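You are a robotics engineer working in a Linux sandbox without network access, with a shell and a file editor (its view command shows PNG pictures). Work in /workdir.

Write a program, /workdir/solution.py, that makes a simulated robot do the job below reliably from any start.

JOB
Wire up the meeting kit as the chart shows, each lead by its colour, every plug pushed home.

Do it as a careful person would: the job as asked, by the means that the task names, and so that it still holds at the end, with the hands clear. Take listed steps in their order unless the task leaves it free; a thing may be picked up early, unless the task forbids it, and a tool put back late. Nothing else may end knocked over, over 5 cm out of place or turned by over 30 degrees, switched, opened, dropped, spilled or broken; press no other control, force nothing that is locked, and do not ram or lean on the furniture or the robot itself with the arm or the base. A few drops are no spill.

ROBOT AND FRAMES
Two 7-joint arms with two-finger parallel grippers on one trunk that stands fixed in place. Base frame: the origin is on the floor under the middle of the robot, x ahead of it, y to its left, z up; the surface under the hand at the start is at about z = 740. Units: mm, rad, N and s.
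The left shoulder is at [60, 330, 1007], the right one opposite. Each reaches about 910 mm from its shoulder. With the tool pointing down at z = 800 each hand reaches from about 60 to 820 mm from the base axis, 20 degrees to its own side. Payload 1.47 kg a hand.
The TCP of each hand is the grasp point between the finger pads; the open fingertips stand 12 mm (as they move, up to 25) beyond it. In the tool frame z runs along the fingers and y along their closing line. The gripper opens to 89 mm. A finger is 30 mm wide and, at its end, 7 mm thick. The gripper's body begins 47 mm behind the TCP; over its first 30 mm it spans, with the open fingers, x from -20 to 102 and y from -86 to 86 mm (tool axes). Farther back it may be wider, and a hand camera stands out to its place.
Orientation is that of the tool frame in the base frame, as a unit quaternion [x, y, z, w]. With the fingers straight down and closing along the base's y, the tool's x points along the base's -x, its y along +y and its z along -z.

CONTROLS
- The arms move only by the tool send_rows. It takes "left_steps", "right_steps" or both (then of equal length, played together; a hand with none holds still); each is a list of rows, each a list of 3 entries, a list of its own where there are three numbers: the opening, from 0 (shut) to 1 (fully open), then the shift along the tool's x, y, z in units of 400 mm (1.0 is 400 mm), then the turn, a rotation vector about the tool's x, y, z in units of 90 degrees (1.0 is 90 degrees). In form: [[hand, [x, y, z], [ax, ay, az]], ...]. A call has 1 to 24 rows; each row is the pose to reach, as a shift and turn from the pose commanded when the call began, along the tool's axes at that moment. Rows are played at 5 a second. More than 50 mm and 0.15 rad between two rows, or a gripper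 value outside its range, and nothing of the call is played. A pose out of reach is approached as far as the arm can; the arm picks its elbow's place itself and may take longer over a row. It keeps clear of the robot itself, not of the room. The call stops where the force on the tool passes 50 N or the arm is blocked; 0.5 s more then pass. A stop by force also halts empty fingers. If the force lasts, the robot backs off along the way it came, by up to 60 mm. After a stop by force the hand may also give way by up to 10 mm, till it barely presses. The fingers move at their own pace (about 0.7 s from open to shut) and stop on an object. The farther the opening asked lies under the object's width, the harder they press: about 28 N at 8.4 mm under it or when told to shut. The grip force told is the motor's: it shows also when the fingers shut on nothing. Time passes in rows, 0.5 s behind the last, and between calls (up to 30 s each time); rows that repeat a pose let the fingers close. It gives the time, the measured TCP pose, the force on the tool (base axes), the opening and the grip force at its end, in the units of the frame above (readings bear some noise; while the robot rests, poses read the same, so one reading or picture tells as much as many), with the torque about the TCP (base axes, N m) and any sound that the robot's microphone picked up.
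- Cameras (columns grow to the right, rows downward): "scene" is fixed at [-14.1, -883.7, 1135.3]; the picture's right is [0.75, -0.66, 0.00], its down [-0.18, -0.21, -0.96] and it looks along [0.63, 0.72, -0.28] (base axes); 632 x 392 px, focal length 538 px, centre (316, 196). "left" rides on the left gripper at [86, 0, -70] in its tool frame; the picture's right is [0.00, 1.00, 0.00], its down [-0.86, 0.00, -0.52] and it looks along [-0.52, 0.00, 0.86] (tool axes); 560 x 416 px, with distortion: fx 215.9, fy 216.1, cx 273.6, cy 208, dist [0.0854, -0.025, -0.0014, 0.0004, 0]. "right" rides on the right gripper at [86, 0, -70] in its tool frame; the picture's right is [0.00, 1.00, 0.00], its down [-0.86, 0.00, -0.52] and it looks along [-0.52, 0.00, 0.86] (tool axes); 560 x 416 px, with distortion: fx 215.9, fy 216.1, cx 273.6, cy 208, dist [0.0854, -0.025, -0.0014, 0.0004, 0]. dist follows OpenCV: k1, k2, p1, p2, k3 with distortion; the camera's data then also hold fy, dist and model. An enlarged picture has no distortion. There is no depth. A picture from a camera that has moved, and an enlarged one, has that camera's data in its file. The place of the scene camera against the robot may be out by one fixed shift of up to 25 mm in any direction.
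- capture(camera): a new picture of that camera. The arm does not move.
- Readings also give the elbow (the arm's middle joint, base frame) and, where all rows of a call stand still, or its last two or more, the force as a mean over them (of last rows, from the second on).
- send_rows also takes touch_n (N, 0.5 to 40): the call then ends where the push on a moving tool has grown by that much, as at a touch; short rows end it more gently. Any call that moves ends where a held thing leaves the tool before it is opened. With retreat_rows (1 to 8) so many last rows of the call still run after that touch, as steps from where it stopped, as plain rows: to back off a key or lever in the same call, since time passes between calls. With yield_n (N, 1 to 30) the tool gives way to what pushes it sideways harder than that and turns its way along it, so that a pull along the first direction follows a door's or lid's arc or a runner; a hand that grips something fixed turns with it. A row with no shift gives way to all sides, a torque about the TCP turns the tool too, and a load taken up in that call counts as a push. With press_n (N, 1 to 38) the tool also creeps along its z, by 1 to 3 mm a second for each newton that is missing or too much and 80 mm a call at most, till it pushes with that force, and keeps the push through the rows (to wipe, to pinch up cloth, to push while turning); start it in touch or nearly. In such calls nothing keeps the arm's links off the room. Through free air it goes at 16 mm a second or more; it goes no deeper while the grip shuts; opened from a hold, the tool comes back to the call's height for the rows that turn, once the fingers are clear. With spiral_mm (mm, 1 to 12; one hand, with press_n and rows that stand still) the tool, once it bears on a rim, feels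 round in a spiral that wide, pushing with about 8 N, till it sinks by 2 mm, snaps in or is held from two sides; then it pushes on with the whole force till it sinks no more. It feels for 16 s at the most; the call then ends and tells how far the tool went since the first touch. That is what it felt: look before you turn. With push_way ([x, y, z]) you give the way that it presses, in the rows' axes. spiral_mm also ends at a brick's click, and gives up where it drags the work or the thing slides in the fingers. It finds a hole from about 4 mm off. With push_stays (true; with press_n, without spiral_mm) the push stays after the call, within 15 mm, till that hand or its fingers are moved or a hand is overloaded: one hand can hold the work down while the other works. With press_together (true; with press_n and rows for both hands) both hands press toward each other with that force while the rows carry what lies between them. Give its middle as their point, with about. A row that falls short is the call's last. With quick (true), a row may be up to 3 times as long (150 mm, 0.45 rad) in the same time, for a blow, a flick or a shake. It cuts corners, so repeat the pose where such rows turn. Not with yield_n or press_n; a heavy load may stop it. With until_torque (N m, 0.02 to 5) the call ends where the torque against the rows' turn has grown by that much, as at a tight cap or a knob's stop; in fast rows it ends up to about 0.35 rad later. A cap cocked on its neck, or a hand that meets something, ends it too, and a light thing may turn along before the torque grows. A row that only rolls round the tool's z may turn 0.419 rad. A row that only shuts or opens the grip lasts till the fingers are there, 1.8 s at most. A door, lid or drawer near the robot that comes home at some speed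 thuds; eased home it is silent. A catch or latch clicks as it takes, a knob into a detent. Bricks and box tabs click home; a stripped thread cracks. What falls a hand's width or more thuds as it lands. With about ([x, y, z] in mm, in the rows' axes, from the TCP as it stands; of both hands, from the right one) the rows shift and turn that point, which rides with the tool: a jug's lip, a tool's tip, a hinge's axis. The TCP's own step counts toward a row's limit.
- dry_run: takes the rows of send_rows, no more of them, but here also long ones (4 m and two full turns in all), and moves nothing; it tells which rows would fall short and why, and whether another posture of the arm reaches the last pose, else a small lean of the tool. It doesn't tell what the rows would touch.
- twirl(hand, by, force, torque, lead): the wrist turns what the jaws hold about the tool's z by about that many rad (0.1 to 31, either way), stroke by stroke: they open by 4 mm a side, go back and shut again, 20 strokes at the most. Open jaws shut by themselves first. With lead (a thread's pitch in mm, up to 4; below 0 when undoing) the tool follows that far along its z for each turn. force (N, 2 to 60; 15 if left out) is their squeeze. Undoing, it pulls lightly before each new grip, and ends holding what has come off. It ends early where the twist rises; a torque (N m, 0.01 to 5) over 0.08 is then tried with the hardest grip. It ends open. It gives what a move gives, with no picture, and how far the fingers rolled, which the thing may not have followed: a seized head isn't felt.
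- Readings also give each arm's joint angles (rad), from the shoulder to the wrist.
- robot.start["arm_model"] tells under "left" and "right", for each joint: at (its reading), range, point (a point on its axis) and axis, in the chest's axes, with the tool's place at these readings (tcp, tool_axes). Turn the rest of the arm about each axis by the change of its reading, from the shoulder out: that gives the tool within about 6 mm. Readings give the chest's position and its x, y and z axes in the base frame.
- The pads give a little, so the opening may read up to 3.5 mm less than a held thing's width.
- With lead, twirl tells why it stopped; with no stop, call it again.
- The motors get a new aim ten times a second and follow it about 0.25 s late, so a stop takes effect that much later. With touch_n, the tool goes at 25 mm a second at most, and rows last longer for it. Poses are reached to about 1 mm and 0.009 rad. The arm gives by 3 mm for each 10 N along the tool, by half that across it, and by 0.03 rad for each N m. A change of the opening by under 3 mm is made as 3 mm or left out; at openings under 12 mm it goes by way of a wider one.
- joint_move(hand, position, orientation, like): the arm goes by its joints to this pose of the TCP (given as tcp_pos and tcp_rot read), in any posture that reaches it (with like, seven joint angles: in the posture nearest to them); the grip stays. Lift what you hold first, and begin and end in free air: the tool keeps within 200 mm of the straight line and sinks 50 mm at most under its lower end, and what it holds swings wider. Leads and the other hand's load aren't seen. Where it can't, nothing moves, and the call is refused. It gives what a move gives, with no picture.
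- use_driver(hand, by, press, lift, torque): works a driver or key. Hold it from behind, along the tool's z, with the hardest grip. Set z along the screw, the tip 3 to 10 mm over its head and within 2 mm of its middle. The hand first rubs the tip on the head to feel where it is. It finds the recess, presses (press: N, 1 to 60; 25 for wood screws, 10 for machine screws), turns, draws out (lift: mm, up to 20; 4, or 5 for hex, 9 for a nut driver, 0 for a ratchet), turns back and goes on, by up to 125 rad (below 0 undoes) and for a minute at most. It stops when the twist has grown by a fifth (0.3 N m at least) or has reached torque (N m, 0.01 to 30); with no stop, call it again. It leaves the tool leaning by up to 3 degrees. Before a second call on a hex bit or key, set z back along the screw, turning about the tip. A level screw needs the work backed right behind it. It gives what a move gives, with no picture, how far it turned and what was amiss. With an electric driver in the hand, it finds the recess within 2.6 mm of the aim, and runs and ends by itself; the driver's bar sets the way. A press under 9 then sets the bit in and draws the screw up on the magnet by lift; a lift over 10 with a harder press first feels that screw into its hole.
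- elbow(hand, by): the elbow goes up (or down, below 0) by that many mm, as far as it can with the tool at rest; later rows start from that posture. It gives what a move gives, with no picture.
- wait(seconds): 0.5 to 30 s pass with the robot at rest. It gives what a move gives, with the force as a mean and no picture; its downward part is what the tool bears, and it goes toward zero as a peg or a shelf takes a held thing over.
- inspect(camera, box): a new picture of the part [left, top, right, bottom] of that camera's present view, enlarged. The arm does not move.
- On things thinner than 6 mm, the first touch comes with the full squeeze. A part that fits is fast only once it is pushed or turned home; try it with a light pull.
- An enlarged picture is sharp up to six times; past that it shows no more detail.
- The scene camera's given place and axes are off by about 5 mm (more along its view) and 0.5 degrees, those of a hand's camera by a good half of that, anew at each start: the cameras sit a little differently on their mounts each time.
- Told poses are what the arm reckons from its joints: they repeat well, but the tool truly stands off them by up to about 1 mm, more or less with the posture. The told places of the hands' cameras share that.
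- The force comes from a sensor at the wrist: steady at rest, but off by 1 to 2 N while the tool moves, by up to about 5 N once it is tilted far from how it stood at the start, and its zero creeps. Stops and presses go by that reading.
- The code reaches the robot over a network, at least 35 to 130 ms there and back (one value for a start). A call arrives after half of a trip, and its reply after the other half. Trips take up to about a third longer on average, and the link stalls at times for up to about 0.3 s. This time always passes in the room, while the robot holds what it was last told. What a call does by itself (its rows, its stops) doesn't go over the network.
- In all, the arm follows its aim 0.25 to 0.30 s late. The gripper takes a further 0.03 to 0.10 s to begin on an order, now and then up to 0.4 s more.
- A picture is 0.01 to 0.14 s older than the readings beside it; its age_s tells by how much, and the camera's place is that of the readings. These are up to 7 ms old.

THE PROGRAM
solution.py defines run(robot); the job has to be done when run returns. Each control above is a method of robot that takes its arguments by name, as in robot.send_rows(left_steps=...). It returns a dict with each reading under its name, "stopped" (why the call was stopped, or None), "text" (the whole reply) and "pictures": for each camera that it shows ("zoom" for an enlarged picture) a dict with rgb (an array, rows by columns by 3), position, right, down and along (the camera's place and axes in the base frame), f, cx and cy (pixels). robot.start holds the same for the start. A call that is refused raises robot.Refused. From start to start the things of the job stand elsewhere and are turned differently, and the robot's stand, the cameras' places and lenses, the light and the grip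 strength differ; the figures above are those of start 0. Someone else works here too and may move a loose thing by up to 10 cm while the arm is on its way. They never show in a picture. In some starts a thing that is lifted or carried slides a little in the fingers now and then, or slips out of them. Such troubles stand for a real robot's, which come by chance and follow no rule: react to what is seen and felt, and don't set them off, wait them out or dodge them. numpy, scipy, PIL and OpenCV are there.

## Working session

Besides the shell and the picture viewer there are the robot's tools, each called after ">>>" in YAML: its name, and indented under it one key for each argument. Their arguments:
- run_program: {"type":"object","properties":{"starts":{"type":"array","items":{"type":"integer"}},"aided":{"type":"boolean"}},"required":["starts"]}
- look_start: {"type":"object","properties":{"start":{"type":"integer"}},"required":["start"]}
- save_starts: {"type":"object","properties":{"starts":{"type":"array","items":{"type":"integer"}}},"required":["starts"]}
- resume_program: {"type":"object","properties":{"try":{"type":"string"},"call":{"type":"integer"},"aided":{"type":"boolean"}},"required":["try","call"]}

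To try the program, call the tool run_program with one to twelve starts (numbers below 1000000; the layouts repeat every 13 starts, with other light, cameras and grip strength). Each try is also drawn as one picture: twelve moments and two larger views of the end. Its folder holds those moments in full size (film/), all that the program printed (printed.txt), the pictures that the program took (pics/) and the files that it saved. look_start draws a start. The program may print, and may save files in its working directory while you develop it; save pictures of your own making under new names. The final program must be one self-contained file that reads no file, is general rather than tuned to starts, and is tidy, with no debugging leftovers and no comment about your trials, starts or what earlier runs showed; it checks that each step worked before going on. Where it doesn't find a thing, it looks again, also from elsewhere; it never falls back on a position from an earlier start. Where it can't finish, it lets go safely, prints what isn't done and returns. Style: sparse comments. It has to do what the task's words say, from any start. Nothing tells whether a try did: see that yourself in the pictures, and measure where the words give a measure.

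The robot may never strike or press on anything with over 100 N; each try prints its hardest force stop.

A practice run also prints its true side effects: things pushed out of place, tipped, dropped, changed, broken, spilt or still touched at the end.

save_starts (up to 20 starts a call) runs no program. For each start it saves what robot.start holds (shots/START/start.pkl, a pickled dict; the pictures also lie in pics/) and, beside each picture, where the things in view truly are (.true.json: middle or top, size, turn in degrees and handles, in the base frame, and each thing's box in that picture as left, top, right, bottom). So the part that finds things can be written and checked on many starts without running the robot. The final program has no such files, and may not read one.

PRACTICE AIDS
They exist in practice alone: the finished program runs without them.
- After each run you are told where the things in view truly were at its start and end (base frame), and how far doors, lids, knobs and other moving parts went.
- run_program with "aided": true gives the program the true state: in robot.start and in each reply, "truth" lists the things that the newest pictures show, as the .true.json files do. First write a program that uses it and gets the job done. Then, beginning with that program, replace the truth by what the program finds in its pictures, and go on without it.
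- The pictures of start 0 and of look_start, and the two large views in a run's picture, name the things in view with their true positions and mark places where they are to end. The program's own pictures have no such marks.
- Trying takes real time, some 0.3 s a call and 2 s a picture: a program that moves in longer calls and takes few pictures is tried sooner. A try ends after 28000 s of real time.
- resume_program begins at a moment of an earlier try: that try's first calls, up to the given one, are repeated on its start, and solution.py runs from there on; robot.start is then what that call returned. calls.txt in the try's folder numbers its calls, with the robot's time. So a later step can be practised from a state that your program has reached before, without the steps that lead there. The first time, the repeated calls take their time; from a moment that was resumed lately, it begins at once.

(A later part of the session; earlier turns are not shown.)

```bash
cd /workdir; cat src/a_head.py src/b_view.py src/c_plug.py
```

```text
"""Wires up the meeting kit: reads the chart, then takes each plug and pushes it home."""
from collections import Counter, defaultdict, namedtuple
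from functools import lru_cache

import cv2
import numpy as np
from scipy import ndimage, sparse
from scipy.optimize import least_squares
from scipy.sparse.csgraph import dijkstra
from scipy.spatial.transform import Rotation

HANDS = ("left", "right")
UP = np.array([0.0, 0.0, 1.0])
TABLE_GUESS = 740.0
FULL_OPENING = 89.0
ELBOW_ROOM = {"left": 40.0, "right": 190.0}

# The kit's front in mm: along the board from its first socket, and up from the table.
SOCKET_U = np.array([0, 89, 168.5, 208.5, 248.5, 310, 352, 394, 436, 478, 562, 665, 773.0])
SOCKET_KIND = "dc lan lan lan lan lan dc audio video usb video usb audio".split()
SOCKET_HEIGHT = 28.0
PLATE = (26.0, 18.0)
DEVICES = [(-33, 33, 0.3), (44, 134, 1.0), (145, 271, 0.55), (285, 503, 0.3),
           (522, 602, 0.55), (625, 705, 1.0), (725, 821, 0.3)]
BOARD_SPAN = (-47.0, 837.0)
KIT_HEIGHT = 70.0

Kind = namedtuple("Kind", "width height corner nose hole round")
KINDS = {
    "lan": Kind(15.0, 14.0, 1.9, 13.0, (12.9, 9.2), False),
    "usb": Kind(17.0, 12.0, 1.8, 9.0, (13.2, 5.7), False),
    "video": Kind(21.0, 12.0, 1.8, 9.0, (15.2, 5.7), False),
    "dc": Kind(13.0, 13.0, 4.0, 10.0, (6.7, 6.7), True),
    "audio": Kind(12.0, 12.0, 4.0, 14.0, (4.7, 4.7), True),
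}
BODY_LENGTH = 30.0
BOOT_LENGTH = 10.0
BOOT_RADII = (4.15, 3.0)
LINK = 10.0
CORD_STIFFNESS = 1.4e6
EDGE_NOISE = 0.4
PLUG_SCORE = 0.45
# Each colour's hue, how far that may be off (degrees), and its saturation.
HUES = {"red": (356, 14, 0.57), "orange": (21, 11, 0.6), "yellow": (48, 15, 0.66),
        "green": (135, 40, 0.42), "blue": (222, 35, 0.64)}

# Where the TCP is behind the body's front, the room beside the plug, the fingertips' height.
# A firm grasp will do for pushing the plug in; the others only shift it to a better place.
Grasp = namedtuple("Grasp", "back gap rise firm cost")
GRASPS = [Grasp(19.5, 7.0, 1.7, True, 0.0), Grasp(19.5, 3.5, 1.7, True, 0.3), Grasp(24.0, 3.5, 1.7, True, 0.6),
          Grasp(17.0, 4.0, 6.5, False, 1.3), Grasp(34.0, 4.0, 1.7, False, 1.1), Grasp(5.0, 4.0, 1.7, False, 1.4),
          Grasp(48.0, 3.5, 1.0, False, 1.7), Grasp(-7.0, 3.5, 1.7, False, 2.0)]
CORD_GRASP = Grasp(60.0, 6.0, 0.8, False, 2.8)
SLIDE_COST = 2.6
FINGER_LENGTH = 25.0
HOVER_HEIGHT = 105.0
CARRY_HEIGHT = 70.0
STANDOFF = 14.0
MOST_PUSH = 42.0
MOST_SETBACKS = 14
AIM_HIGH = 0.7


def turn(yaw=0.0, pitch=0.0, roll=0.0):
    """Axes of a thing whose x points along yaw and rises by pitch."""
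    return Rotation.from_euler("ZYX", [yaw, -pitch, roll]).as_matrix()


def tool_axes(yaw=0.0, lean=0.0):
    """Fingers down and leaning forward, the camera behind them."""
    return turn(yaw, lean) @ np.diag([-1.0, 1.0, -1.0])


def wrap(angle):
    return (angle + np.pi) % (2 * np.pi) - np.pi


def finger_reach(opening):
    """How far the fingertips stand beyond the TCP."""
    return float(np.interp(opening, [0, 15, 29, 44, 60, 75, 89], [24.1, 25.2, 24.8, 23.3, 20.7, 16.8, 12.0]))


def corners(xs, ys, zs):
    return np.array([[x, y, z] for x in xs for y in ys for z in zs], float)


def ramp(value, zero, one):
    return np.clip((value - zero) / (one - zero), 0, 1)


def crest(before, top, after):
    """Offset of the peak of a parabola through three neighbouring values."""
    return np.clip(0.5 * (before - after) / np.minimum(before - 2 * top + after, -1e-9), -1, 1)


class Pose(namedtuple("Pose", "at axes")):
    """A place and axes. A plug's is the middle of its body's front, with x toward the nose."""

    def place(self, local):
        return self.at + np.asarray(local, float) @ self.axes.T

    def moved(self, step):
        return Pose(self.place(step[:3]), self.axes @ Rotation.from_rotvec(step[3:]).as_matrix())

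    def seen_from(self, frame):
        return Pose(frame.axes.T @ (self.at - frame.at), frame.axes.T @ self.axes)

    def carried_by(self, frame):
        return Pose(frame.place(self.at), frame.axes @ self.axes)

    @property
    def yaw(self):
        return float(np.arctan2(self.axes[1, 0], self.axes[0, 0]))

    @property
    def pitch(self):
        return float(np.arcsin(np.clip(self.axes[2, 0], -1, 1)))


class View:
    """A picture with its camera; mount is a correction (shift, turn) in the camera's axes."""

    def __init__(self, picture, mount=None, tool=None, opening=None):
        self.picture, self.tool, self.opening = picture, tool, opening
        self.margin = 7 if mount is None else 2
        self.rgb = np.asarray(picture["rgb"])
        self.origin = np.array(picture["position"], float)
        self.axes = np.array([picture["right"], picture["down"], picture["along"]], float).T
        if mount is not None:
            self.origin = self.origin + self.axes @ mount[:3]
            self.axes = self.axes @ Rotation.from_rotvec(mount[3:]).as_matrix()
        self.focal = np.array([picture["f"], picture.get("fy", picture["f"])], float)
        self.centre = np.array([picture["cx"], picture["cy"]], float) - 0.5
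        self.dist = np.array(picture.get("dist", np.zeros(5)), float)

    def project(self, points):
        local = (np.asarray(points, float) - self.origin) @ self.axes
        depth = np.where(local[..., 2] > 1.0, local[..., 2], np.nan)
        x, y = local[..., 0] / depth, local[..., 1] / depth
        if self.dist.any():
            k1, k2, p1, p2, k3 = self.dist
            r2 = x * x + y * y
            gain = np.where(r2 < 2.8, 1 + r2 * (k1 + r2 * (k2 + r2 * k3)), np.nan)
            x, y = (x * gain + 2 * p1 * x * y + p2 * (r2 + 2 * x * x),
                    y * gain + p1 * (r2 + 2 * y * y) + 2 * p2 * x * y)
        return np.stack([x, y], -1) * self.focal + self.centre

    def ground(self, height):
        """Where each pixel's ray meets a level plane; far off for rays that don't."""
        rows, columns = self.rgb.shape[:2]
        flat = (np.stack(np.meshgrid(np.arange(columns), np.arange(rows)), -1) - self.centre) / self.focal
        if self.dist.any():
            flat = cv2.undistortPoints(flat.reshape(-1, 1, 2), np.eye(3), self.dist).reshape(flat.shape)
        rays = flat @ self.axes[:, :2].T + self.axes[:, 2]
        return self.origin + rays * (self.origin[2] - height) / np.maximum(-rays[..., 2:], 0.01)

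    def scale(self, point):
        """Pixels to the millimetre at a point."""
        return self.focal[0] / max((point - self.origin) @ self.axes[:, 2], 30.0)

    def clear(self):
        """1 where the gripper doesn't hide the view."""
        half, tip = self.opening / 2, finger_reach(self.opening)
        parts = [corners((-20, 24), (-70, 70), (-47, -62))]
        for side in (-1, 1):
            knuckle = corners((-15, 19), (side * half, side * (half + 18)), [tip - 35])
            parts.append(corners((-15, 15), (side * half, side * (half + 7.5)), (tip, tip - 36)))
            parts.append(np.vstack([knuckle, corners((-15, 15), (side * half, side * (half + 13)), [tip - 19])]))
            parts.append(np.vstack([knuckle, corners((-15, 19), (side * 5, side * 60), [-50])]))
        return self.without([self.tool.place(part) for part in parts], self.margin * self.focal[0] / 216)

    def without(self, solids, margin=0):
        """1 outside the hulls of these point clouds, widened by so many pixels."""
        free = np.ones(self.rgb.shape[:2], np.float32)
        for solid in solids:
            outline = self.project(solid)
            outline = outline[np.isfinite(outline).all(1)]
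            if len(outline) > 2:
                cv2.fillConvexPoly(free, cv2.convexHull(outline.round().astype(np.int32)), 0)
        return cv2.erode(free, np.ones((2 * int(margin) + 1,) * 2, np.uint8))

    def sample(self, points, image=None):
        """The picture's values at points in the room; 0 outside of it."""
        image = self.rgb.astype(np.float32) if image is None else image
        at = np.nan_to_num(self.project(points), nan=-9.0).astype(np.float32)
        flat = at.reshape(-1, at.shape[-2], 2)
        return cv2.remap(image, flat, None, cv2.INTER_LINEAR).reshape(at.shape[:-1] + image.shape[2:])


class Board:
    """The row of sockets: the first one's place and the direction in which plugs go in."""

    def __init__(self, origin, yaw, offsets=SOCKET_U):
        self.origin, self.yaw, self.offsets = np.array(origin, float), yaw, offsets
        self.inward = np.array([np.cos(yaw), np.sin(yaw), 0.0])
        self.along = np.array([np.sin(yaw), -np.cos(yaw), 0.0])
        self.table = self.origin[2] - SOCKET_HEIGHT

    def point(self, u, out, height):
        u, out, height = (np.asarray(a, float)[..., None] for a in (u, out, height))
        return self.origin + u * self.along - out * self.inward + (height - SOCKET_HEIGHT) * UP

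    def socket(self, index):
        return self.point(self.offsets[index], 0, SOCKET_HEIGHT)

    def place(self, point):
        """A point's distance along the board and out from it."""
        offset = np.asarray(point) - self.origin
        return np.stack([offset @ self.along, -offset @ self.inward], -1)

    def room(self, point):
        """How far a point is before the board or beyond one of its ends."""
        u, out = np.moveaxis(self.place(point), -1, 0)
        return np.maximum(out, np.maximum(BOARD_SPAN[0] - u, u - BOARD_SPAN[1]))


def board_front(u, height):
    """Expected brightness and redness (both as logs) of the kit's front."""
    shade, red = np.full(u.shape, 0.55), np.zeros(u.shape)
    for left, right, grey in DEVICES:
        shade[(u > left) & (u < right)] = grey
    for at, kind in zip(SOCKET_U, SOCKET_KIND):
        across, up = abs(u - at), abs(height - SOCKET_HEIGHT)
        shade[(across < PLATE[0] / 2) & (up < PLATE[1] / 2)] = 0.72
        shade[(across < KINDS[kind].hole[0] / 2) & (up < KINDS[kind].hole[1] / 2)] = 0.35
    shade[height < 13], red[height < 13] = 0.5, 0.7
    shade[height < -2], red[height < -2] = 1.0, 0.0
    return np.stack([np.log(shade), red], -1), (u > BOARD_SPAN[0]) & (u < BOARD_SPAN[1])


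def find_board(views, table):
    """Rough pose of the board, by matching its front, and the quality of the match."""
    heights = np.array([-12, 5, 9, 21.5, 28, 34.5, 47.0])
    run = np.arange(-800, 800, 4.0)
    firsts = np.arange(-720, 0, 2.0)
    model, inside = board_front(*np.broadcast_arrays(run[None, None] - firsts[:, None, None], heights[None, :, None]))
    model = (model * inside[..., None]).reshape(len(firsts), -1, 2).astype(np.float32)
    inside = inside.reshape(len(firsts), -1).astype(np.float32)
    images = []
    for view in views:
        logs = np.log(cv2.GaussianBlur(view.rgb.astype(np.float32), (0, 0), 0.7) + 8)
        images.append(np.dstack([logs.mean(2), logs[..., 0] - logs[..., 2], view.clear()]))
    depths = np.arange(380, 860, 4.0)
    best = (-1.0, None)
    for yaw in np.arange(-0.2, 0.201, 0.0125):
        line = Board([0, 0, table + SOCKET_HEIGHT], yaw)
        points = line.point(run[None, None], -depths[:, None, None], heights[None, :, None])
        score, weight = 0.0, 0.0
        for view, image in zip(views, images):
            seen = view.sample(points, image).reshape(len(depths), -1, 3)
            valid = (seen[..., 2] > 0.99).astype(np.float32)
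            count = valid @ inside.T + 1e-3
            cross, spread, model_spread = 0.0, 1e-3, 1e-3
            for channel in range(2):
                a, b = seen[..., channel] * valid, model[..., channel]
                sum_a, sum_b = a @ inside.T, valid @ b.T
                cross = cross + a @ b.T - sum_a * sum_b / count
                spread = spread + (a * a) @ inside.T - sum_a ** 2 / count
                model_spread = model_spread + valid @ (b * b).T - sum_b ** 2 / count
            score = score + count * cross / np.sqrt(np.maximum(spread * model_spread, 1.0))
            weight = weight + count
        score = score / np.maximum(weight, 1200)
        i, j = np.unravel_index(score.argmax(), score.shape)
        if score[i, j] > best[0]:
            best = (float(score[i, j]), Board(line.point(firsts[j], -depths[i], SOCKET_HEIGHT), yaw))
    return best[1], best[0]


def find_socket(view, board, index, reach, hole_only=False):
    """Where a socket's middle shows on the board's front, and how well it matches."""
    fine = 5 if view.focal[0] < 400 else 8
    kind = KINDS[SOCKET_KIND[index]]
    half = np.array(kind.hole) / 2 + 1.2 if hole_only else np.array(PLATE) / 2 + 2.5

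    def grid(extra):
        nu, nz = ((half + extra) * fine).astype(int)
        return np.meshgrid(np.arange(-nu, nu + 1) / fine, np.arange(-nz, nz + 1) / fine)

    def slopes(image):
        image = cv2.GaussianBlur(image.astype(np.float32), (0, 0), 2.0)
        return np.dstack([cv2.Sobel(image, -1, 1, 0), cv2.Sobel(image, -1, 0, 1)]) * fine / 8

    u, z = grid(0)
    if kind.round:
        hole = np.clip((kind.hole[0] / 2 - np.hypot(u, z)) * fine + 0.5, 0, 1)
    else:
        hole = np.clip(np.minimum(kind.hole[0] / 2 - abs(u), kind.hole[1] / 2 - abs(z)) * fine + 0.5, 0, 1)
    plate = np.clip(np.minimum(PLATE[0] / 2 - abs(u), PLATE[1] / 2 - abs(z)) * fine + 0.5, 0, 1)
    grey = next(g for left, right, g in DEVICES if left < SOCKET_U[index] < right)
    model = slopes(np.clip(np.log(0.72 / grey), -0.3, 0.7) * plate - hole)
    support = (np.linalg.norm(model, axis=2) > 0.03).astype(np.float32)

    u, z = grid(reach)
    points = board.point(board.offsets[index] + u, 0, SOCKET_HEIGHT + z)
    free = np.ones(view.rgb.shape[:2], np.float32) if hole_only else view.clear()
    patch = view.sample(points, np.dstack([np.log(view.rgb.mean(2, dtype=np.float32) + 12), free]))
    seen = slopes(patch[..., 0])
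    size = np.linalg.norm(seen, axis=2, keepdims=True)
    seen = seen / np.sqrt(size + 0.1)
    energy = cv2.matchTemplate((seen ** 2).sum(2), support, cv2.TM_CCORR)
    score = cv2.matchTemplate(seen, model, cv2.TM_CCORR)
    match = score / np.sqrt(np.maximum(energy, 1e-6) * (model ** 2).sum())
    j, i = np.unravel_index((score * match.clip(0)).argmax(), score.shape)
    if not (0 < i < score.shape[1] - 1 and 0 < j < score.shape[0] - 1):
        return board.socket(index), 0.0
    if patch[j:j + model.shape[0], i:i + model.shape[1], 1].min() < 0.99:
        return board.socket(index), 0.0
    du = i + crest(*score[j, i - 1:i + 2]) - (score.shape[1] - 1) / 2
    dz = j + crest(*score[j - 1:j + 2, i]) - (score.shape[0] - 1) / 2
    return board.socket(index) + (du * board.along + dz * UP) / fine, float(match[j, i])


def calibrate(views, board):
    """Fits the board's pose, its sockets' spacing and both cameras' mounts to views of the sockets."""
    mounts = {name: np.zeros(6) for name in HANDS}
    sightings = []
    for reach in (13.0, 5.0, 2.5):
        sightings = []
        for name, raw in views:
            view = View(raw.picture, mounts[name] if reach < 10 else None, raw.tool, raw.opening)
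            for index in range(len(SOCKET_U)):
                ray = board.socket(index) - view.origin
                if np.linalg.norm(ray) < 330 and ray @ board.inward > 0.36 * np.linalg.norm(ray):
                    point, match = find_socket(view, board, index, reach)
                    if match > 0.55:
                        sightings.append((name, raw.picture, index, view.project(point)))
        if any(sum(s[0] == name for s in sightings) < 8 for name in HANDS):
            return None
        height = board.origin[2]

        def unpack(x):
            fitted = Board([x[0], x[1], height], x[2] / 1000, SOCKET_U + x[15:])
            return fitted, {name: x[3 + 6 * k:9 + 6 * k] / [1, 1, 1, 1000, 1000, 1000] for k, name in enumerate(HANDS)}

        def misses(x):
            fitted, mount = unpack(x)
            off = [View(picture, mount[name]).project(fitted.socket(index)) - pixel
                   for name, picture, index, pixel in sightings]
            return np.r_[np.ravel(off) / 0.35, x[3:15] / np.tile([4, 4, 4, 6, 6, 6], 2), x[15:] / 0.7]

        fit = least_squares(misses, np.r_[board.origin[:2], board.yaw * 1000, np.zeros(12 + len(SOCKET_U))],
                            loss="soft_l1", max_nfev=25)
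        board, mounts = unpack(fit.x)
    dbg("calib", len(sightings), np.median(abs(fit.fun[:2 * len(sightings)])) * 0.35, np.sort(abs(fit.fun[:2 * len(sightings)]))[-5:] * 0.35, fit.x)
    if np.median(abs(fit.fun[:2 * len(sightings)])) > 2.0:
        return None
    return board, mounts


def ring(x, radius):
    angle = np.arange(24) * np.pi / 12
    return np.column_stack([np.full(24, x), radius * np.cos(angle), radius * np.sin(angle)])


def middle(pose):
    """The middle of a plug's body."""
    return pose.place([-BODY_LENGTH / 2, 0, 0])


def plug_parts(kind):
    """Point clouds whose hulls are the body, the boot and the start of the cord."""
    a, b = np.meshgrid(np.linspace(0, np.pi / 2, 5), np.linspace(0, np.pi / 2, 5))
    octant = np.stack([np.sin(a), np.cos(a) * np.cos(b), np.cos(a) * np.sin(b)], -1).reshape(-1, 3)
    corner = np.array([BODY_LENGTH, kind.width, kind.height]) / 2 - kind.corner + kind.corner * octant
    body = (corners((-1, 1), (-1, 1), (-1, 1))[:, None] * corner).reshape(-1, 3) - [BODY_LENGTH / 2, 0, 0]
    end = -BODY_LENGTH - BOOT_LENGTH
    boot = np.vstack([ring(-BODY_LENGTH, BOOT_RADII[0]), ring(end, BOOT_RADII[1])])
    return body, boot, np.vstack([ring(end, 3.4), ring(end - 12, 4.5)])


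def plug_outline(view, pose, parts):
    """Points of the plug's silhouette, in its own axes, with their outward normals in the picture."""
    hulls = []
    for part in parts:
        flat = view.project(pose.place(part))
        if not np.isfinite(flat).all():
            return np.zeros((0, 3)), np.zeros((0, 2))
        order = cv2.convexHull(flat.astype(np.float32), returnPoints=False).ravel()
        hulls.append((part[order], flat[order]))
    points, normals = [], []
    for index, count in ((0, 110), (1, 36)):
        solid, flat = (np.vstack([a, a[:1]]) for a in hulls[index])
        run = np.r_[0, np.cumsum(np.linalg.norm(np.diff(flat, axis=0), axis=1))]
        at = (np.arange(count) + 0.5) * run[-1] / count
        edge = np.searchsorted(run, at) - 1
        share = ((at - run[edge]) / (run[edge + 1] - run[edge]))[:, None]
        along = flat[edge + 1] - flat[edge]
        normal = along[:, ::-1] * [1, -1] / np.linalg.norm(along, axis=1)[:, None]
        where = flat[edge] + share * along
        normal *= np.sign(((where - flat.mean(0)) * normal).sum(1))[:, None]
        others = [h[1].astype(np.float32) for i, h in enumerate(hulls) if i != index]
        keep = [all(cv2.pointPolygonTest(o, (float(x), float(y)), True) < -2 for o in others) for x, y in where]
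        points.append((solid[edge] + share * (solid[edge + 1] - solid[edge]))[keep])
        normals.append(normal[keep])
    return np.vstack(points), np.vstack(normals)


def hue_and_colourfulness(rgb):
    hsv = cv2.cvtColor(np.ascontiguousarray(rgb, np.float32), cv2.COLOR_RGB2HSV)
    return hsv[..., 0], hsv[..., 1] * hsv[..., 2] / (hsv[..., 2] + 0.08)


def colour_maps(rgb, span):
    """0 to 1: how much each pixel of a white-balanced picture is of each lead's colour.

    Black is what is much darker than its surroundings, and narrower than span pixels.
    """
    hue, strength = hue_and_colourfulness(rgb)
    bright = rgb.max(-1) + 0.03
    around = cv2.morphologyEx(bright, cv2.MORPH_CLOSE, np.ones((int(span) | 1,) * 2, np.uint8))
    maps = {}
    for colour, (middle, reach, level) in HUES.items():
        off = abs((hue - middle + 180) % 360 - 180)
        maps[colour] = ramp(strength / level, 0.35, 0.8) * ramp(off, reach + 3, reach - 3)
    plain = ramp(strength, 0.45, 0.3) * (1 - maps["green"])
    maps["black"] = ramp(np.log(around / bright), 0.4, 0.8) * ramp(around, 0.35, 0.5) * plain
    return maps


def outline_map(view, rgb, colour):
    """An image that falls off where one leaves a plug of this colour; the fingers are too like the black one."""
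    rgb = cv2.GaussianBlur(rgb.astype(np.float32), (0, 0), 0.8)
    if colour == "black":
        return np.where(view.clear() > 0, -0.7 * np.log(rgb.mean(2) + 0.05), np.nan).astype(np.float32)
    hue, strength = hue_and_colourfulness(rgb)
    middle, reach, level = HUES[colour]
    return strength / level * np.clip(np.cos(np.radians(hue - middle)), 0, 1) ** (70 / reach)


def find_edges(image, where, normals, reach):
    """Offset along each normal of the steepest fall in the image, and that fall's size."""
    steps = np.arange(-reach - 2, reach + 2.01, 0.5)
    at = (where[:, None] + steps[None, :, None] * normals[:, None]).astype(np.float32)
    line = cv2.remap(image, at, None, cv2.INTER_LINEAR, borderMode=cv2.BORDER_REPLICATE)
    fall = np.nan_to_num(line[:, :-6] - line[:, 6:])
    steps = steps[3:-3]
    peak = (fall * (1 - 0.5 * (steps / (reach + 1)) ** 2))[:, 1:-1].argmax(1) + 1
    rows = np.arange(len(where))
    top = fall[rows, peak]
    return steps[peak] + 0.5 * crest(fall[rows, peak - 1], top, fall[rows, peak + 1]), top


def fit_plug(view, image, kind, guess, slack):
    """Moves the plug's model onto its outline in a colour map.

    slack is how far (mm, rad) the pose may be expected to lie from the guess, in the plug's axes.
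    Returns the pose and the share of the outline that was found there.
    """
    parts, slack = plug_parts(kind), np.asarray(slack, float)
    scale = view.scale(guess.at)
    step, found = np.zeros(6), 0.0
    for reach in (3.0, 2.0, 1.2, 0.8, 0.6, 0.6):
        points, normals = plug_outline(view, guess.moved(step), parts)
        if len(points) < 20:
            return guess, 0.0
        where = view.project(guess.moved(step).place(points))
        offset, fall = find_edges(image, where, normals, max(2.0, round(reach * scale)))
        weight = np.clip(fall / 0.25, 0, 1) * (fall > 0.04)
        shifts = [view.project(guess.moved(step + 1e-4 * e).place(points)) - where for e in np.eye(6)]
        slope = np.stack([(s * normals).sum(1) for s in shifts], 1) / 1e-4 / scale
        miss, change = offset / scale, np.zeros(6)
        for _ in range(6):
            trust = weight / (1 + ((miss - slope @ change) / (0.3 * reach)) ** 2) ** 2 / EDGE_NOISE ** 2
            normal = slope.T @ (slope * trust[:, None]) + np.diag(1 / slack ** 2)
            change = np.linalg.solve(normal, slope.T @ (trust * miss) - step / slack ** 2)
        step = step + change
        found = float(np.mean((fall > 0.07) & (abs(miss - slope @ change) < 0.4)))
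    return guess.moved(step), found


def best_fit(view, rgb, colour, kind, guess, slack, shifts, asides=()):
    """The best of the fits that begin at these shifts along the plug and aside; its nose can pass for its body."""
    image = outline_map(view, rgb, colour)
    starts = [(shift, 0) for shift in shifts] + [(0, aside) for aside in asides]
    fits = [fit_plug(view, image, kind, guess.moved(np.r_[start, np.zeros(4)]), slack) for start in starts]
    return max(fits, key=lambda fit: fit[1])


def grasp_width(kind, grasp):
    """The width of what comes between the fingers: the body, else the boot, else the cord."""
    front = grasp.back - 15
    return kind.width if front < BODY_LENGTH else 2 * BOOT_RADII[0] if front < BODY_LENGTH + BOOT_LENGTH else 5.0
```

```bash
cd /workdir; cat src/d_sight.py src/d_tangle.py src/e_arm.py
```

```text
def table_white(view, board):
    """The colour of the lit table top in this camera."""
    u, out = np.meshgrid(np.arange(*BOARD_SPAN, 4.0), np.arange(20, 200, 4.0))
    seen = view.sample(board.point(u, out, 0), np.dstack([view.rgb, view.clear()]).astype(np.float32))
    seen = seen[seen[..., 3] > 0.99][:, :3]
    shade = seen.min(1)
    return np.median(seen[shade >= np.percentile(shade, 60)], axis=0)


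class Sight:
    """What a picture shows on the table before the board, but for the hidden solids."""

    def __init__(self, view, white, board, hidden=()):
        self.view, self.board = view, board
        ground = view.ground(board.table)
        scale = view.scale(ground[len(ground) // 2, ground.shape[1] // 2])
        self.rgb = view.rgb.astype(np.float32) / white
        smooth = cv2.GaussianBlur(self.rgb, (0, 0), max(0.5, 0.4 * scale))
        self.usable = view.clear() * (np.minimum(board.room(ground), board.room(view.ground(board.table + KIT_HEIGHT))) > 7)
        shown = self.usable * view.without(hidden, 1 + 1.5 * scale)
        self.maps = {colour: (found * shown).astype(np.float32)
                     for colour, found in colour_maps(smooth, 55 * scale).items()}
        under = 1 - view.without([solid * [1, 1, 0] + (board.table + 6) * UP for solid in hidden])
        self.clutter = np.max([under, ramp(self.maps["black"], 0.7, 1.0)] + [self.maps[c] for c in HUES], axis=0)

    def grid(self, height):
        u, out = np.meshgrid(np.arange(BOARD_SPAN[0] - 60, BOARD_SPAN[1] + 140, 2.0), np.arange(-50, 280, 2.0))
        return self.board.point(u, out, height)

    def plugs(self, colour, kind):
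        """The lying plugs of this colour as (score, pose), best first."""
        image = self.maps[colour]
        grid = self.grid(kind.height / 2)
        solid = cv2.blur(self.view.sample(grid, image), (5, 5))
        middles = grid[(solid > 0.55) & (solid > ndimage.maximum_filter(solid, 7) - 0.12)][:1500]
        if not len(middles):
            return []
        side, top = kind.width / 2, kind.height / 2
        body = corners((-13, -7, 0, 7, 13), (2 - side, 0, side - 2), (2.5 - top, top - 2.5))
        rest = np.vstack([corners((-20, -10, 0, 10), [-side - 9], [0]), corners((-20, -10, 0, 10), [side + 9], [0]),
                          corners((-21, -26, -31, -36), [0], [-1]), corners((21, 24, 27, 30), [0], [0]),
                          corners((-27, -33), (-8, 8), [-1])])
        turns = np.array([turn(yaw) for yaw in np.arange(48) * np.pi / 24])
        spots = middles[:, None, None] + np.vstack([rest, body]) @ turns.transpose(0, 2, 1)
        seen = self.view.sample(spots.reshape(len(middles), -1, 3), image).reshape(spots.shape[:-1])
        left, right, tail, nose, neck, body = (part.mean(-1) for part in np.split(seen, [4, 8, 12, 16, 20], -1))
        score = body - 0.5 * np.maximum(left, right) - 0.5 * nose + 0.25 * tail - 0.3 * neck
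        found = []
        while score.max() > PLUG_SCORE:
            i, j = np.unravel_index(score.argmax(), score.shape)
            found.append((float(score[i, j]), Pose(middles[i] + turns[j][:, 0] * BODY_LENGTH / 2, turns[j])))
            score[np.linalg.norm(middles - middles[i], axis=1) < 22] = 0
        return found

    def obstacles(self, pose, kind):
        """Masks of all that lies about a plug, and of what among it is thicker than a cord."""
        scale = self.view.scale(pose.at)
        cord = np.vstack([ring(-50, 4.0), ring(-76, 5.5)]) - [0, 0, kind.height / 2 - 3]
        own = [pose.place(part) for part in plug_parts(kind) + (cord, corners((0, kind.nose), (-7, 7), (-3, 3)))]
        others = (self.clutter * self.view.without(own, 1 + 1.2 * scale) > 0.5).astype(np.float32)
        disc = cv2.getStructuringElement(cv2.MORPH_ELLIPSE, (int(8 * scale) | 1,) * 2)
        return others, cv2.morphologyEx(others, cv2.MORPH_OPEN, disc)

    def crowding(self, pose, kind, colour):
        """For each grasp, the share of its fingers' landing place that other things take up."""
        others, tall = self.obstacles(pose, kind)
        overlaid = self.covered(pose, kind, colour)

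        def share(image, xs, ys, height):
            sides = [pose.place(corners(xs, side * ys, [height - kind.height / 2])) for side in (-1, 1)]
            return sum((self.view.sample(side, image) > 0.5).mean() for side in sides)

        shares = []
        for grasp in GRASPS:
            xs = np.arange(-15, 16, 1.5) - grasp.back
            ys = grasp_width(kind, grasp) / 2 + np.arange(1.5, grasp.gap + 8.5)
            edge = pose.place(corners(xs[[0, -1]], (-ys[-1], ys[-1]), [0]))
            on_board = self.board.room(edge).min() < 8
            cords = share(others, xs, ys, 3) * (1.0 if grasp.rise < 3 else 0.15)
            raised = overlaid * share(others, xs, ys, kind.height + 2)
            shares.append(max(cords, raised) + 2 * share(tall, xs, ys, 8) + on_board)
        return np.array(shares)

    def covered(self, pose, kind, colour):
        """Whether another lead lies on a plug's body."""
        across = np.linspace(-1, 1, 5) * (kind.width / 2 - 2.5)
        back = pose.place(corners(np.arange(2 - BODY_LENGTH, -1, 1.5), across, [kind.height / 2]))
        others = np.max([found for other, found in self.maps.items() if other != colour], axis=0)
        return (self.view.sample(back, others) > 0.7).sum() > 3

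    def tail(self, pose, colour):
        """How much of a lead's colour runs on behind a plug's body."""
        behind = pose.place(corners(-np.arange(3, 26, 2.0) - BODY_LENGTH, np.arange(-4, 5), [-2]))
        return self.view.sample(behind, self.maps[colour]).reshape(-1, 9).max(1).mean()

    def cord_at(self, guess, colour):
        """The pose of the straight piece of cord that lies nearest to a guess, or None."""
        poses = [guess.moved(np.array([0, aside, 0, 0, 0, yaw]))
                 for aside in np.arange(-10, 10.1) for yaw in np.arange(-0.6, 0.61, 0.1)]
        piece = corners(np.arange(-15, 16, 3), (-1, 0, 1), [0])
        shares = self.view.sample(np.array([pose.place(piece) for pose in poses]), self.maps[colour]).mean(1)
        return poses[shares.argmax()] if shares.max() > 0.6 else None

    def way_out(self, pose, kind):
        """The shift that takes a plug into the open past the least; mostly lengthwise, lest it roll over."""
        others, tall = self.obstacles(pose, kind)
        side, low = kind.width / 2, 5 - kind.height / 2
        body = pose.place(corners(np.arange(-38, kind.nose, 3), np.linspace(-side, side, 5), [low]))
        room = pose.place(corners(np.arange(-38, kind.nose, 3), np.arange(-side - 18, side + 19, 2), [low]))

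        def cost(shift):
            swept = body + shift * np.linspace(0.2, 1, 5)[:, None, None]
            u, out = self.board.place(body + shift).T
            astray = max(0, 35 - out.min(), out.max() - 240, BOARD_SPAN[0] - 60 - u.min(), u.max() - BOARD_SPAN[1] - 60)
            return (sum(self.view.sample(points, others + 2 * tall).mean() for points in (swept, room + shift))
                    + np.linalg.norm(shift) / 1000 + astray / 50)

        return min(corners((-55, -42, -28, -14, 14, 28, 42, 55), (-16, -8, 0, 8, 16), [0]) @ pose.axes.T, key=cost)

    def free_spot(self, near, own=None):
        """A plug's pose on bare table near a point; the cord of its own colour doesn't count."""
        bare = self.usable * (cv2.blur(self.rgb.min(2), (3, 3)) > 0.3)
        if own is not None:
            bare = np.maximum(bare, cv2.dilate(self.maps[own], np.ones((3, 3), np.uint8)))
        for colour, found in self.maps.items():
            bare = bare * (found < 0.4) if colour != own else bare
        grid = self.grid(3.0)
        taken = 1 - self.view.sample(grid, bare.astype(np.float32))
        u, out = np.moveaxis(self.board.place(grid), -1, 0)
        cost = (3000 * cv2.blur(taken, (27, 33)) + 500 * cv2.blur(taken, (41, 45))
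                + np.linalg.norm((grid - near)[..., :2], axis=-1))
        cost[(out < 60) | (out > 200) | (u < BOARD_SPAN[0]) | (u > BOARD_SPAN[1])] = np.inf
        return Pose(grid.reshape(-1, 3)[cost.argmin()] + self.board.inward * BODY_LENGTH / 2, turn(self.board.yaw))


def trace(sights, board, colour, ends, seated):
    """A lead's course from one plug's front to the other's, as points u + i * out that are a link apart."""
    spots = np.arange(BOARD_SPAN[0] - 120, BOARD_SPAN[1] + 120, 3.0) + 1j * np.arange(9, 340, 3.0)[:, None]
    plugs = [board.place(end.place(corners(-LINK * np.arange(5), [0], [0]))) @ [1, 1j] for end in ends]
    lift = np.max([fast * ramp(abs(spots - plug[-1]), 100, 10) for plug, fast in zip(plugs, seated)], axis=0)
    points = board.point(spots.real, spots.imag, 3 + (SOCKET_HEIGHT - 3) * lift)
    layers = [np.dstack([cv2.dilate(sight.maps[colour], np.ones((2, 2))), sight.clutter, sight.usable]) for sight in sights]
    own, other, shown = np.max([sight.view.sample(points, layer.astype(np.float32))
                                for sight, layer in zip(sights, layers)], axis=0).transpose(2, 0, 1)
    cost = np.minimum(1 + 24 * (1 - own) ** 2, 25 - 20 * np.maximum(other, 1 - shown))
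    cost[np.minimum(*[abs(spots - plug[1]) for plug in plugs]) < 24] = 200

    index = np.arange(cost.size).reshape(cost.shape)
    a = np.concatenate([index[:, :-1], index[:-1], index[:-1, :-1], index[:-1, 1:]], axis=None)
    b = np.concatenate([index[:, 1:], index[1:], index[1:, 1:], index[1:, :-1]], axis=None)
    spots, cost = spots.ravel(), cost.ravel()
    graph = sparse.csr_matrix(((cost[a] + cost[b]) * abs(spots[a] - spots[b]), (a, b)), (cost.size,) * 2)
    first, last = (abs(spots - 2 * plug[-1] + plug[-2]).argmin() for plug in plugs)
    onward, path = dijkstra(graph, False, last, True)[1], [first]
    while path[-1] != last:
        path.append(onward[path[-1]])
    cord = ndimage.gaussian_filter1d(np.c_[spots[path].real, spots[path].imag], 2, axis=0, mode="nearest") @ [1, 1j]
    line = np.r_[plugs[0], cord, plugs[1][::-1]]
    run = np.r_[0, np.cumsum(abs(np.diff(line)))]
    return np.interp(np.linspace(0, run[-1], int(round(run[-1] / LINK)) + 1), run, line)


def dragged(lead, goal, pinned):
    """The shapes that a lead passes, as an elastic rod that rubs on the table, while its first plug goes in."""
    angles, link = np.unwrap(np.angle(np.diff(lead))), abs(np.diff(lead)).mean()
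    count = len(angles)
    friction = link * np.r_[0.05 + ramp(link * np.arange(count - 4), 150, 250), np.full(4, 1e4 if pinned else 4.0)]
    bend = np.diff(np.eye(count), axis=0)
    spring = bend.T * np.r_[[300] * 3, np.ones(count - 7), [300] * 3] @ bend * CORD_STIFFNESS / link
    damping = np.eye(count) * 0.02 * CORD_STIFFNESS / link
    rest, shapes = angles.copy(), [lead]
    for share in np.linspace(0, 1, 7)[1:]:
        head = lead[0] + share * (goal - lead[0])
        angles[0] = rest[0] + share * wrap(np.pi / 2 - rest[0])
        before = np.where(friction > 1e3, lead[1:], shapes[-1][1:])
        for _ in range(8):
            links = link * np.exp(1j * angles)
            slip = head + np.cumsum(links) - before
            sway = np.tril(np.tile(1j * links, (count, 1)))
            rub = sway.conj().T * (friction / np.maximum(abs(slip), 0.5))
            pull = (rub @ slip).real + spring @ (angles - rest)
            angles[1:] -= np.linalg.solve(((rub @ sway).real + spring + damping)[1:, 1:], pull[1:])
        shapes.append(head + np.r_[0, np.cumsum(link * np.exp(1j * angles))])
    return np.array(shapes)


class Stage:
    """A lead as it lies or will lie, and what it becomes as either loose end (0 or -1) goes in."""

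    def __init__(self, lead, loose, sockets, swept=None):
        self.lead, self.loose, self.swept = lead, loose, swept
        self.raised = np.zeros(len(lead))
        self.next = {}
        for end in (0, -1):
            sense = 1 + 2 * end
            if end in loose:
                shapes = dragged(lead[::sense], sockets[end], len(loose) == 1)[:, ::sense]
                self.next[end] = Stage(shapes[-1], loose - {end}, sockets, shapes[2:-1].ravel())
            else:
                self.raised = np.maximum(self.raised, ramp(LINK * np.arange(len(lead))[::sense], 190, 120))

    def gaps(self, end, points):
        """How far points are from the room that the fingers need about the plug at this end."""
        front, back = self.lead[end], self.lead[end + 3 + 6 * end]
        local = (points - front) * abs(front - back) / (front - back)
        return np.hypot(np.maximum(abs(local.real + 16) - 21, 0), np.maximum(abs(local.imag) - 18, 0))

    def awkward(self, end):
        """How badly the plug at this end lies: against the board, or turned far from it."""
        front, back = self.lead[end], self.lead[end + 3 + 6 * end]
        return ramp(front.imag, 20, 8) + 0.5 * ramp(abs(np.angle((front - back) * 1j)), 0.8, 1.8)

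    def hindered(self, end, other):
        """How much another lead is in the way of taking the plug at this end."""
        blur = 4 + 10 * (other.swept is not None) + 6 * (self.swept is not None)
        beside = np.exp(-(self.gaps(end, other.lead) / blur) ** 2) * (1 + other.raised)
        neck = self.lead[::1 + 2 * end][5:10, None]
        return beside.max() + 0.4 * (np.exp(-(abs(neck - other.lead) / 15) ** 2) * other.raised).max()

    def jostled(self, other):
        """How much the other lead brushed this one's loose plugs on its way."""
        return sum(0.5 * np.exp(-(self.gaps(end, other.swept).min() / 8) ** 2) for end in self.loose)


def first_moves(stages):
    """For each (lead, end), the trouble that the whole job will be if that plug goes in next."""
    hindered, jostled = lru_cache(None)(Stage.hindered), lru_cache(None)(Stage.jostled)
    awkward = lru_cache(None)(Stage.awkward)

    @lru_cache(None)
    def outlook(state):
        costs = {}
        for k, stage in enumerate(state):
            for end, after in stage.next.items():
                now = sum(hindered(stage, end, other) + jostled(other, after) for other in state if other is not stage)
                later = outlook(state[:k] + (after,) + state[k + 1:])
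                costs[k, end] = now + awkward(stage, end) + 0.98 * min(later.values(), default=0.0)
        return costs

    return outlook(tuple(stages))

class Chain:
    """One arm's kinematics, to choose postures that keep its joints and its elbow in bounds."""

    def __init__(self, start, name):
        model = start["arm_model"][name]
        chest = Pose(np.array(start["chest position"], float), np.array(start["chest axes"], float).T)
        self.rest, self.limits = np.array(model["at"]), np.array(model["range"])
        self.points = chest.place(model["point"])
        self.spins = np.array(model["axis"]) @ chest.axes.T
        self.spins /= np.linalg.norm(self.spins, axis=1)[:, None]
        self.tool = Pose(np.array(model["tcp"]), np.array(model["tool_axes"]).T).carried_by(chest)
        self.side = np.sign(self.points[0, 1])
        self.elbow_limit = abs(self.points[0, 1]) + ELBOW_ROOM[name]

    def forward(self, joints):
        """The tool's pose, the Jacobian (m, rad) and the elbow's place."""
        turns = Rotation.from_rotvec(self.spins * (joints - self.rest)[:, None]).as_matrix()
        axes, shift = np.eye(3), np.zeros(3)
        points, spins = np.zeros((7, 3)), np.zeros((7, 3))
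        for k in range(7):
            points[k], spins[k] = axes @ self.points[k] + shift, axes @ self.spins[k]
            axes = axes @ turns[k]
            shift = points[k] - axes @ self.points[k]
        tool = self.tool.carried_by(Pose(shift, axes))
        return tool, np.vstack([np.cross(spins, tool.at - points).T / 1000, spins.T]), points[3]

    def settle(self, joints, goal, rounds=3):
        for _ in range(rounds):
            tool, jacobian, _ = self.forward(joints)
            miss = np.r_[(goal.at - tool.at) / 1000, Rotation.from_matrix(goal.axes @ tool.axes.T).as_rotvec()]
            joints = joints + jacobian.T @ np.linalg.solve(jacobian @ jacobian.T + 2e-5 * np.eye(6), miss)
        return joints

    def follow(self, joints, goal):
        """The postures that the arm passes on a straight way to the goal."""
        passed = []
        for pose in between(self.forward(joints)[0], goal, 30.0, 0.15):
            joints = self.settle(joints, pose, 1)
            passed.append(joints)
        return passed[:-1] + [self.settle(joints, goal)]

    def postures(self, goal):
        """Postures that reach the goal, each with how far its elbow is swung from the top."""
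        reach = goal.at - self.points[0]
        joints = np.array([np.arctan2(reach[1], reach[0]) * self.spins[0, 2], 0.3, 0, 2.0, 0, 0.8, 0])
        tool, jacobian, _ = self.forward(joints)
        joints[6] = wrap(goal.yaw - tool.yaw) * np.sign(jacobian[5, 6])
        top = self.follow(joints, goal)[-1]
        found = [(top, 0.0)]
        for sense in (1, -1):
            joints, way = top, sense * np.eye(7)[0]
            for count in range(1, 17):
                idle = np.linalg.svd(self.forward(joints)[1])[2][-1]
                way = idle * np.sign(idle @ way)
                joints = self.settle(joints + 0.2 * way, goal, 2)
                found.append((joints, 0.2 * count))
        return [(np.r_[joints[:6], wrap(joints[6])], swing) for joints, swing in found]

    def strain(self, joints):
        """0 for an easy posture, more near a bound, infinite beyond one."""
        room = np.minimum(joints - self.limits[:, 0], self.limits[:, 1] - joints).min()
        elbow = self.forward(joints)[2]
        outward = self.side * elbow[1]
        if room < 0.06 or joints[3] < 0.62 or not 40 < outward < self.elbow_limit or elbow[2] < 1080:
            return np.inf
        return 12 * max(0.0, 0.25 - room) + 4 * max(0.0, 0.95 - joints[3])

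    def plan(self, poses, present):
        """The best posture in which to begin a way through the poses, and its cost."""
        best = (np.inf, None)
        for first, swing in sorted(self.postures(poses[0]), key=lambda found: found[1]):
            cost = 0.5 * swing + 0.08 * abs(first - present).max()
            joints, worst = first, 0.0
            for pose in poses:
                if cost + worst >= best[0]:
                    break
                passed = self.follow(joints, pose)
                joints = passed[-1]
                reached = np.linalg.norm(self.forward(joints)[0].at - pose.at) < 1.0
                worst = max([worst] + [self.strain(j) for j in passed]) if reached else np.inf
            if cost + worst < best[0]:
                best = (cost + worst, first)
        return best


def between(start, goal, step, swing):
    """Evenly spaced poses after start, up to the goal."""
    shift = goal.at - start.at
    spin = Rotation.from_matrix(goal.axes @ start.axes.T).as_rotvec()
    count = int(max(1, np.ceil(np.linalg.norm(shift) / step), np.ceil(np.linalg.norm(spin) / swing)))
    return [Pose(start.at + shift * k / count, Rotation.from_rotvec(spin * k / count).as_matrix() @ start.axes)
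            for k in range(1, count + 1)]


def shifted(pose, shift):
    return Pose(pose.at + shift, pose.axes)


class Hand:
    """One arm with its gripper and camera."""

    def __init__(self, robot, name):
        self.robot, self.name = robot, name
        self.chain = Chain(robot.start, name)
        self.mount, self.white, self.table = None, None, TABLE_GUESS
        self.popped = False
        self.note(robot.start)
        self.aim, self.grip = self.pose, self.opening
        self.wide = View(robot.start["pictures"][name], None, self.pose, self.opening)
        self.camera = Pose(self.wide.origin, self.wide.axes).seen_from(self.pose)

    def note(self, reply):
        def read(key):
            return np.array(reply[self.name + "_" + key], float)

        self.pose = Pose(read("tcp_pos"), Rotation.from_quat(read("tcp_rot")).as_matrix())
        self.force, self.joints, self.opening = read("wrist_force"), read("joint angles"), float(read("opening"))
        self.stopped = reply["stopped"]
        self.heard = " ".join(line for line in reply["text"].splitlines() if line.startswith("heard"))
        self.popped = self.popped or "pop" in self.heard
        dbg("  ", self.name, reply["time"], self.pose.at, "F", self.force, "o", self.opening, "j7", self.joints[6], "el", read("elbow")[1], self.heard, self.stopped or "")

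    def move(self, *goals, opening=None, step=40.0, hold=0, **options):
        """Goes straight through the goals; False if the way was cut short."""
        if opening is not None:
            self.grip = float(np.clip(opening, 0, FULL_OPENING))
        poses = [self.aim]
        for goal in goals:
            poses += between(poses[-1], goal, step, 0.12)
        poses = poses[1:] + poses[-1:] * hold
        for first in range(0, len(poses), 24):
            chunk = poses[first:first + 24]
            rows = []
            for pose in chunk:
                at, axes = pose.seen_from(self.aim)
                spin = Rotation.from_matrix(axes).as_rotvec() / (np.pi / 2)
                rows.append([self.grip / FULL_OPENING, (at / 400).tolist(), spin.tolist()])
            self.note(self.robot.send_rows(**{self.name + "_steps": rows}, **options))
            self.aim = self.pose if self.stopped else chunk[-1]
            if self.stopped:
                return False
        return True

    def set_fingers(self, opening):
        return self.move(opening=opening, hold=1 + int(abs(opening - self.opening) / 25))

    def trim(self, goal):
        """Takes up what the arm misses of a goal that it was sent to, in free air."""
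        for _ in range(3):
            miss = goal.at - self.pose.at
            if np.linalg.norm(miss[1:]) < 0.5:
                break
            self.move(shifted(self.aim, 0.6 * miss * [0, 1, 1]), hold=1)
        self.aim = self.pose

    def feel_round(self, way, force):
        """Presses along the way and searches in a spiral for the hole."""
        rows = [[self.grip / FULL_OPENING, [0, 0, 0], [0, 0, 0]]] * 4
        self.note(self.robot.send_rows(**{self.name + "_steps": rows}, press_n=force, spiral_mm=5,
                                       push_way=(way @ self.aim.axes).tolist()))
        self.aim = self.pose

    def travel(self, goal, posture):
        """Goes through free air to the goal, in the given posture."""
        try:
            self.note(self.robot.joint_move(hand=self.name, position=goal.at.tolist(), like=posture.tolist(),
                                            orientation=Rotation.from_matrix(goal.axes).as_quat().tolist()))
        except self.robot.Refused as refusal:
            dbg("REFUSED", refusal)
            return False
        self.aim = self.pose if self.stopped else goal
        return not self.stopped

    def go(self, *choices):
        """Travels to one of these poses; the earlier ones are preferred."""
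        plans = [self.chain.plan([goal], self.joints) for goal in choices]
        for k in sorted(range(len(plans)), key=lambda k: plans[k][0] + 0.25 * k):
            if plans[k][1] is not None and self.travel(choices[k], plans[k][1]):
                return True
        return False

    def rise(self, height):
        """Goes straight up until the TCP is that high over the table."""
        return self.move(shifted(self.aim, UP * max(0.0, self.table + height - self.aim.at[2])), step=20)

    def look(self, point=None, zoom=1.0):
        """A picture, enlarged about a point in the room if one is given."""
        if point is None:
            picture = truth(self.robot.capture(camera=self.name))["pictures"][self.name]
        else:
            self.wide.origin, self.wide.axes = self.camera.carried_by(self.pose)
            size = np.array(self.wide.rgb.shape[1::-1], float)
            half = size / zoom / 2
            middle = np.clip(np.nan_to_num(self.wide.project(point)), half, size - half)
            box = [int(round(edge)) for edge in np.r_[middle - half, middle + half]]
            picture = truth(self.robot.inspect(camera=self.name, box=box))["pictures"]["zoom"]
        axes = np.array([picture["right"], picture["down"], picture["along"]], float).T @ self.camera.axes.T
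        self.pose = Pose(picture["position"] - axes @ self.camera.at, Rotation.from_matrix(axes).as_matrix())
        return keep(self, View(picture, self.mount, self.pose, self.opening))
```

```bash
cd /workdir; cat src/f_chart.py; cat src/y_dbg.py src/z_run.py
```

```text
def line_ends(mask):
    """The two upper ends of the largest U in an upright mask, as (column, row)."""
    labels, count = ndimage.label(cv2.morphologyEx(mask, cv2.MORPH_CLOSE, np.ones((11, 5), np.uint8)))
    for label in np.argsort(-np.bincount(labels.ravel())[1:])[:5] + 1:
        rows, columns = np.nonzero(labels == label)
        middle, width, height = (columns.min() + columns.max()) / 2, np.ptp(columns), np.ptp(rows)
        if min(width, height) < 12 or rows[abs(columns - middle) < 2].min() < rows.min() + height / 2:
            continue
        tips = [half & (rows <= rows[half].min() + 6) for half in (columns < middle, columns > middle)]
        if all(rows[tip].min() < rows.min() + height / 3 for tip in tips):
            return [(columns[tip].mean(), rows[tip].min()) for tip in tips]
    return []


def read_chart(view, board):
    """The colour that the chart leads to each socket, or None if it can't be read."""
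    u, height = np.meshgrid(np.arange(-100.0, 900.0), np.arange(400.0, -30.0, -1))
    rgb = cv2.GaussianBlur(view.sample(board.point(u, -180, height)), (0, 0), 0.7)
    paper = cv2.morphologyEx(cv2.blur(rgb, (3, 3)), cv2.MORPH_CLOSE, np.ones((21, 21), np.uint8))
    maps = colour_maps(rgb / (paper + 1), 25)
    pairs = [line_ends((maps[colour] > 0.12).astype(np.uint8)) for colour in HUES]
    pairs = np.array([pair for pair in pairs if pair])
    if len(pairs) < 4:
        return None
    in_row = [abs(np.polyval(np.polyfit(*pair.T, 1), pairs[..., 0]) - pairs[..., 1]).max(1) < 5 for pair in pairs]
    columns, rows = pairs[max(in_row, key=sum)].reshape(-1, 2).T
    if len(columns) < 8:
        return None
    row = np.polyfit(columns, rows, 1)

    # The chart draws the sockets at their true spacing; bend allows for its being seen aslant.
    def layout(first, last, bend):
        share = (SOCKET_U - SOCKET_U[first]) / (SOCKET_U[last] - SOCKET_U[first])
        return columns.min() + np.ptp(columns) * share * (1 + bend) / (1 + bend * share)

    layouts = [layout(first, last, bend) for first in (0, 1) for last in (-2, -1) for bend in np.arange(-.3, .3, .005)]
    misses = [abs(ports[:, None] - columns).min(0).max() for ports in layouts]
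    if min(misses) > 0.01 * np.ptp(columns):
        return None
    wiring = {}
    for index, column in enumerate(layouts[np.argmin(misses)]):
        x, y = int(round(column)), int(np.polyval(row, column))
        shares = {colour: found[y + 6:y + 16, x - 3:x + 4].max(1).mean() for colour, found in maps.items()}
        shares["black"] -= max(shares[colour] for colour in HUES)
        if max(shares.values()) > 0.5:
            wiring[index] = max(shares, key=shares.get)
    for colour in maps:
        kinds = [SOCKET_KIND[index] for index in wiring if wiring[index] == colour]
        if len(kinds) != 2 or kinds[0] != kinds[1]:
            return None
    return wiring

import pickle as _pk
np.set_printoptions(precision=2, suppress=True, linewidth=250)
_n = [0]


def dbg(*a):
    print(*[round(float(x), 3) if isinstance(x, (float, np.floating)) else x for x in a])


def keep(hand, view):
    _n[0] += 1
    _pk.dump(dict(hand=hand.name, picture=dict(view.picture), mount=hand.mount, tool=tuple(view.tool), opening=view.opening, white=hand.white), open("v%03d.pkl" % _n[0], "wb"))
    print("   pic", _n[0], hand.name, round(view.focal[0]))
    return view



LEADS = {"red": "dc", "orange": "usb", "yellow": "lan", "green": "audio", "blue": "lan", "black": "video"}
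_T = []


def truth(reply):
    _T[:] = reply.get("truth") or []
    return reply


def versus(tag, colour, kind, pose):
    mid = pose.place([(kind.nose - 40) / 2, 0, 0])
    same = [t for t in _T if t["name"] == colour + " plug"]
    if same:
        t = min(same, key=lambda t: np.linalg.norm(mid - t["centre"]))
        dbg("   TRUTH", tag, colour, "est-true", mid - t["centre"], "yaw", np.degrees(wrap(pose.yaw - np.radians(t["yaw"] + 90))), "tilt", t["tilt"], t["foot_top_z"])


import sys


class Tee:
    def __init__(self):
        self.old, self.f = sys.stdout, open("log.txt", "w", buffering=1)

    def write(self, t):
        self.f.write(t)

    def flush(self):
        self.f.flush()


def run(robot):
    job = Job(robot)
    sys.stdout = Tee()
    try:
        job.locate_board()
        job.measure()
        job.study_chart()
        job.wire()
    except (Stuck, robot.Refused) as trouble:
        print("Stopped:", trouble)
    job.finish()
    missing = ["%s at socket %d" % (job.wiring[index], index + 1) for index in job.open_sockets()]
    sys.stdout = sys.stdout.old
    print("All plugs are home." if job.wiring and not missing else "Not done: " + (", ".join(missing) or "all leads"))
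```

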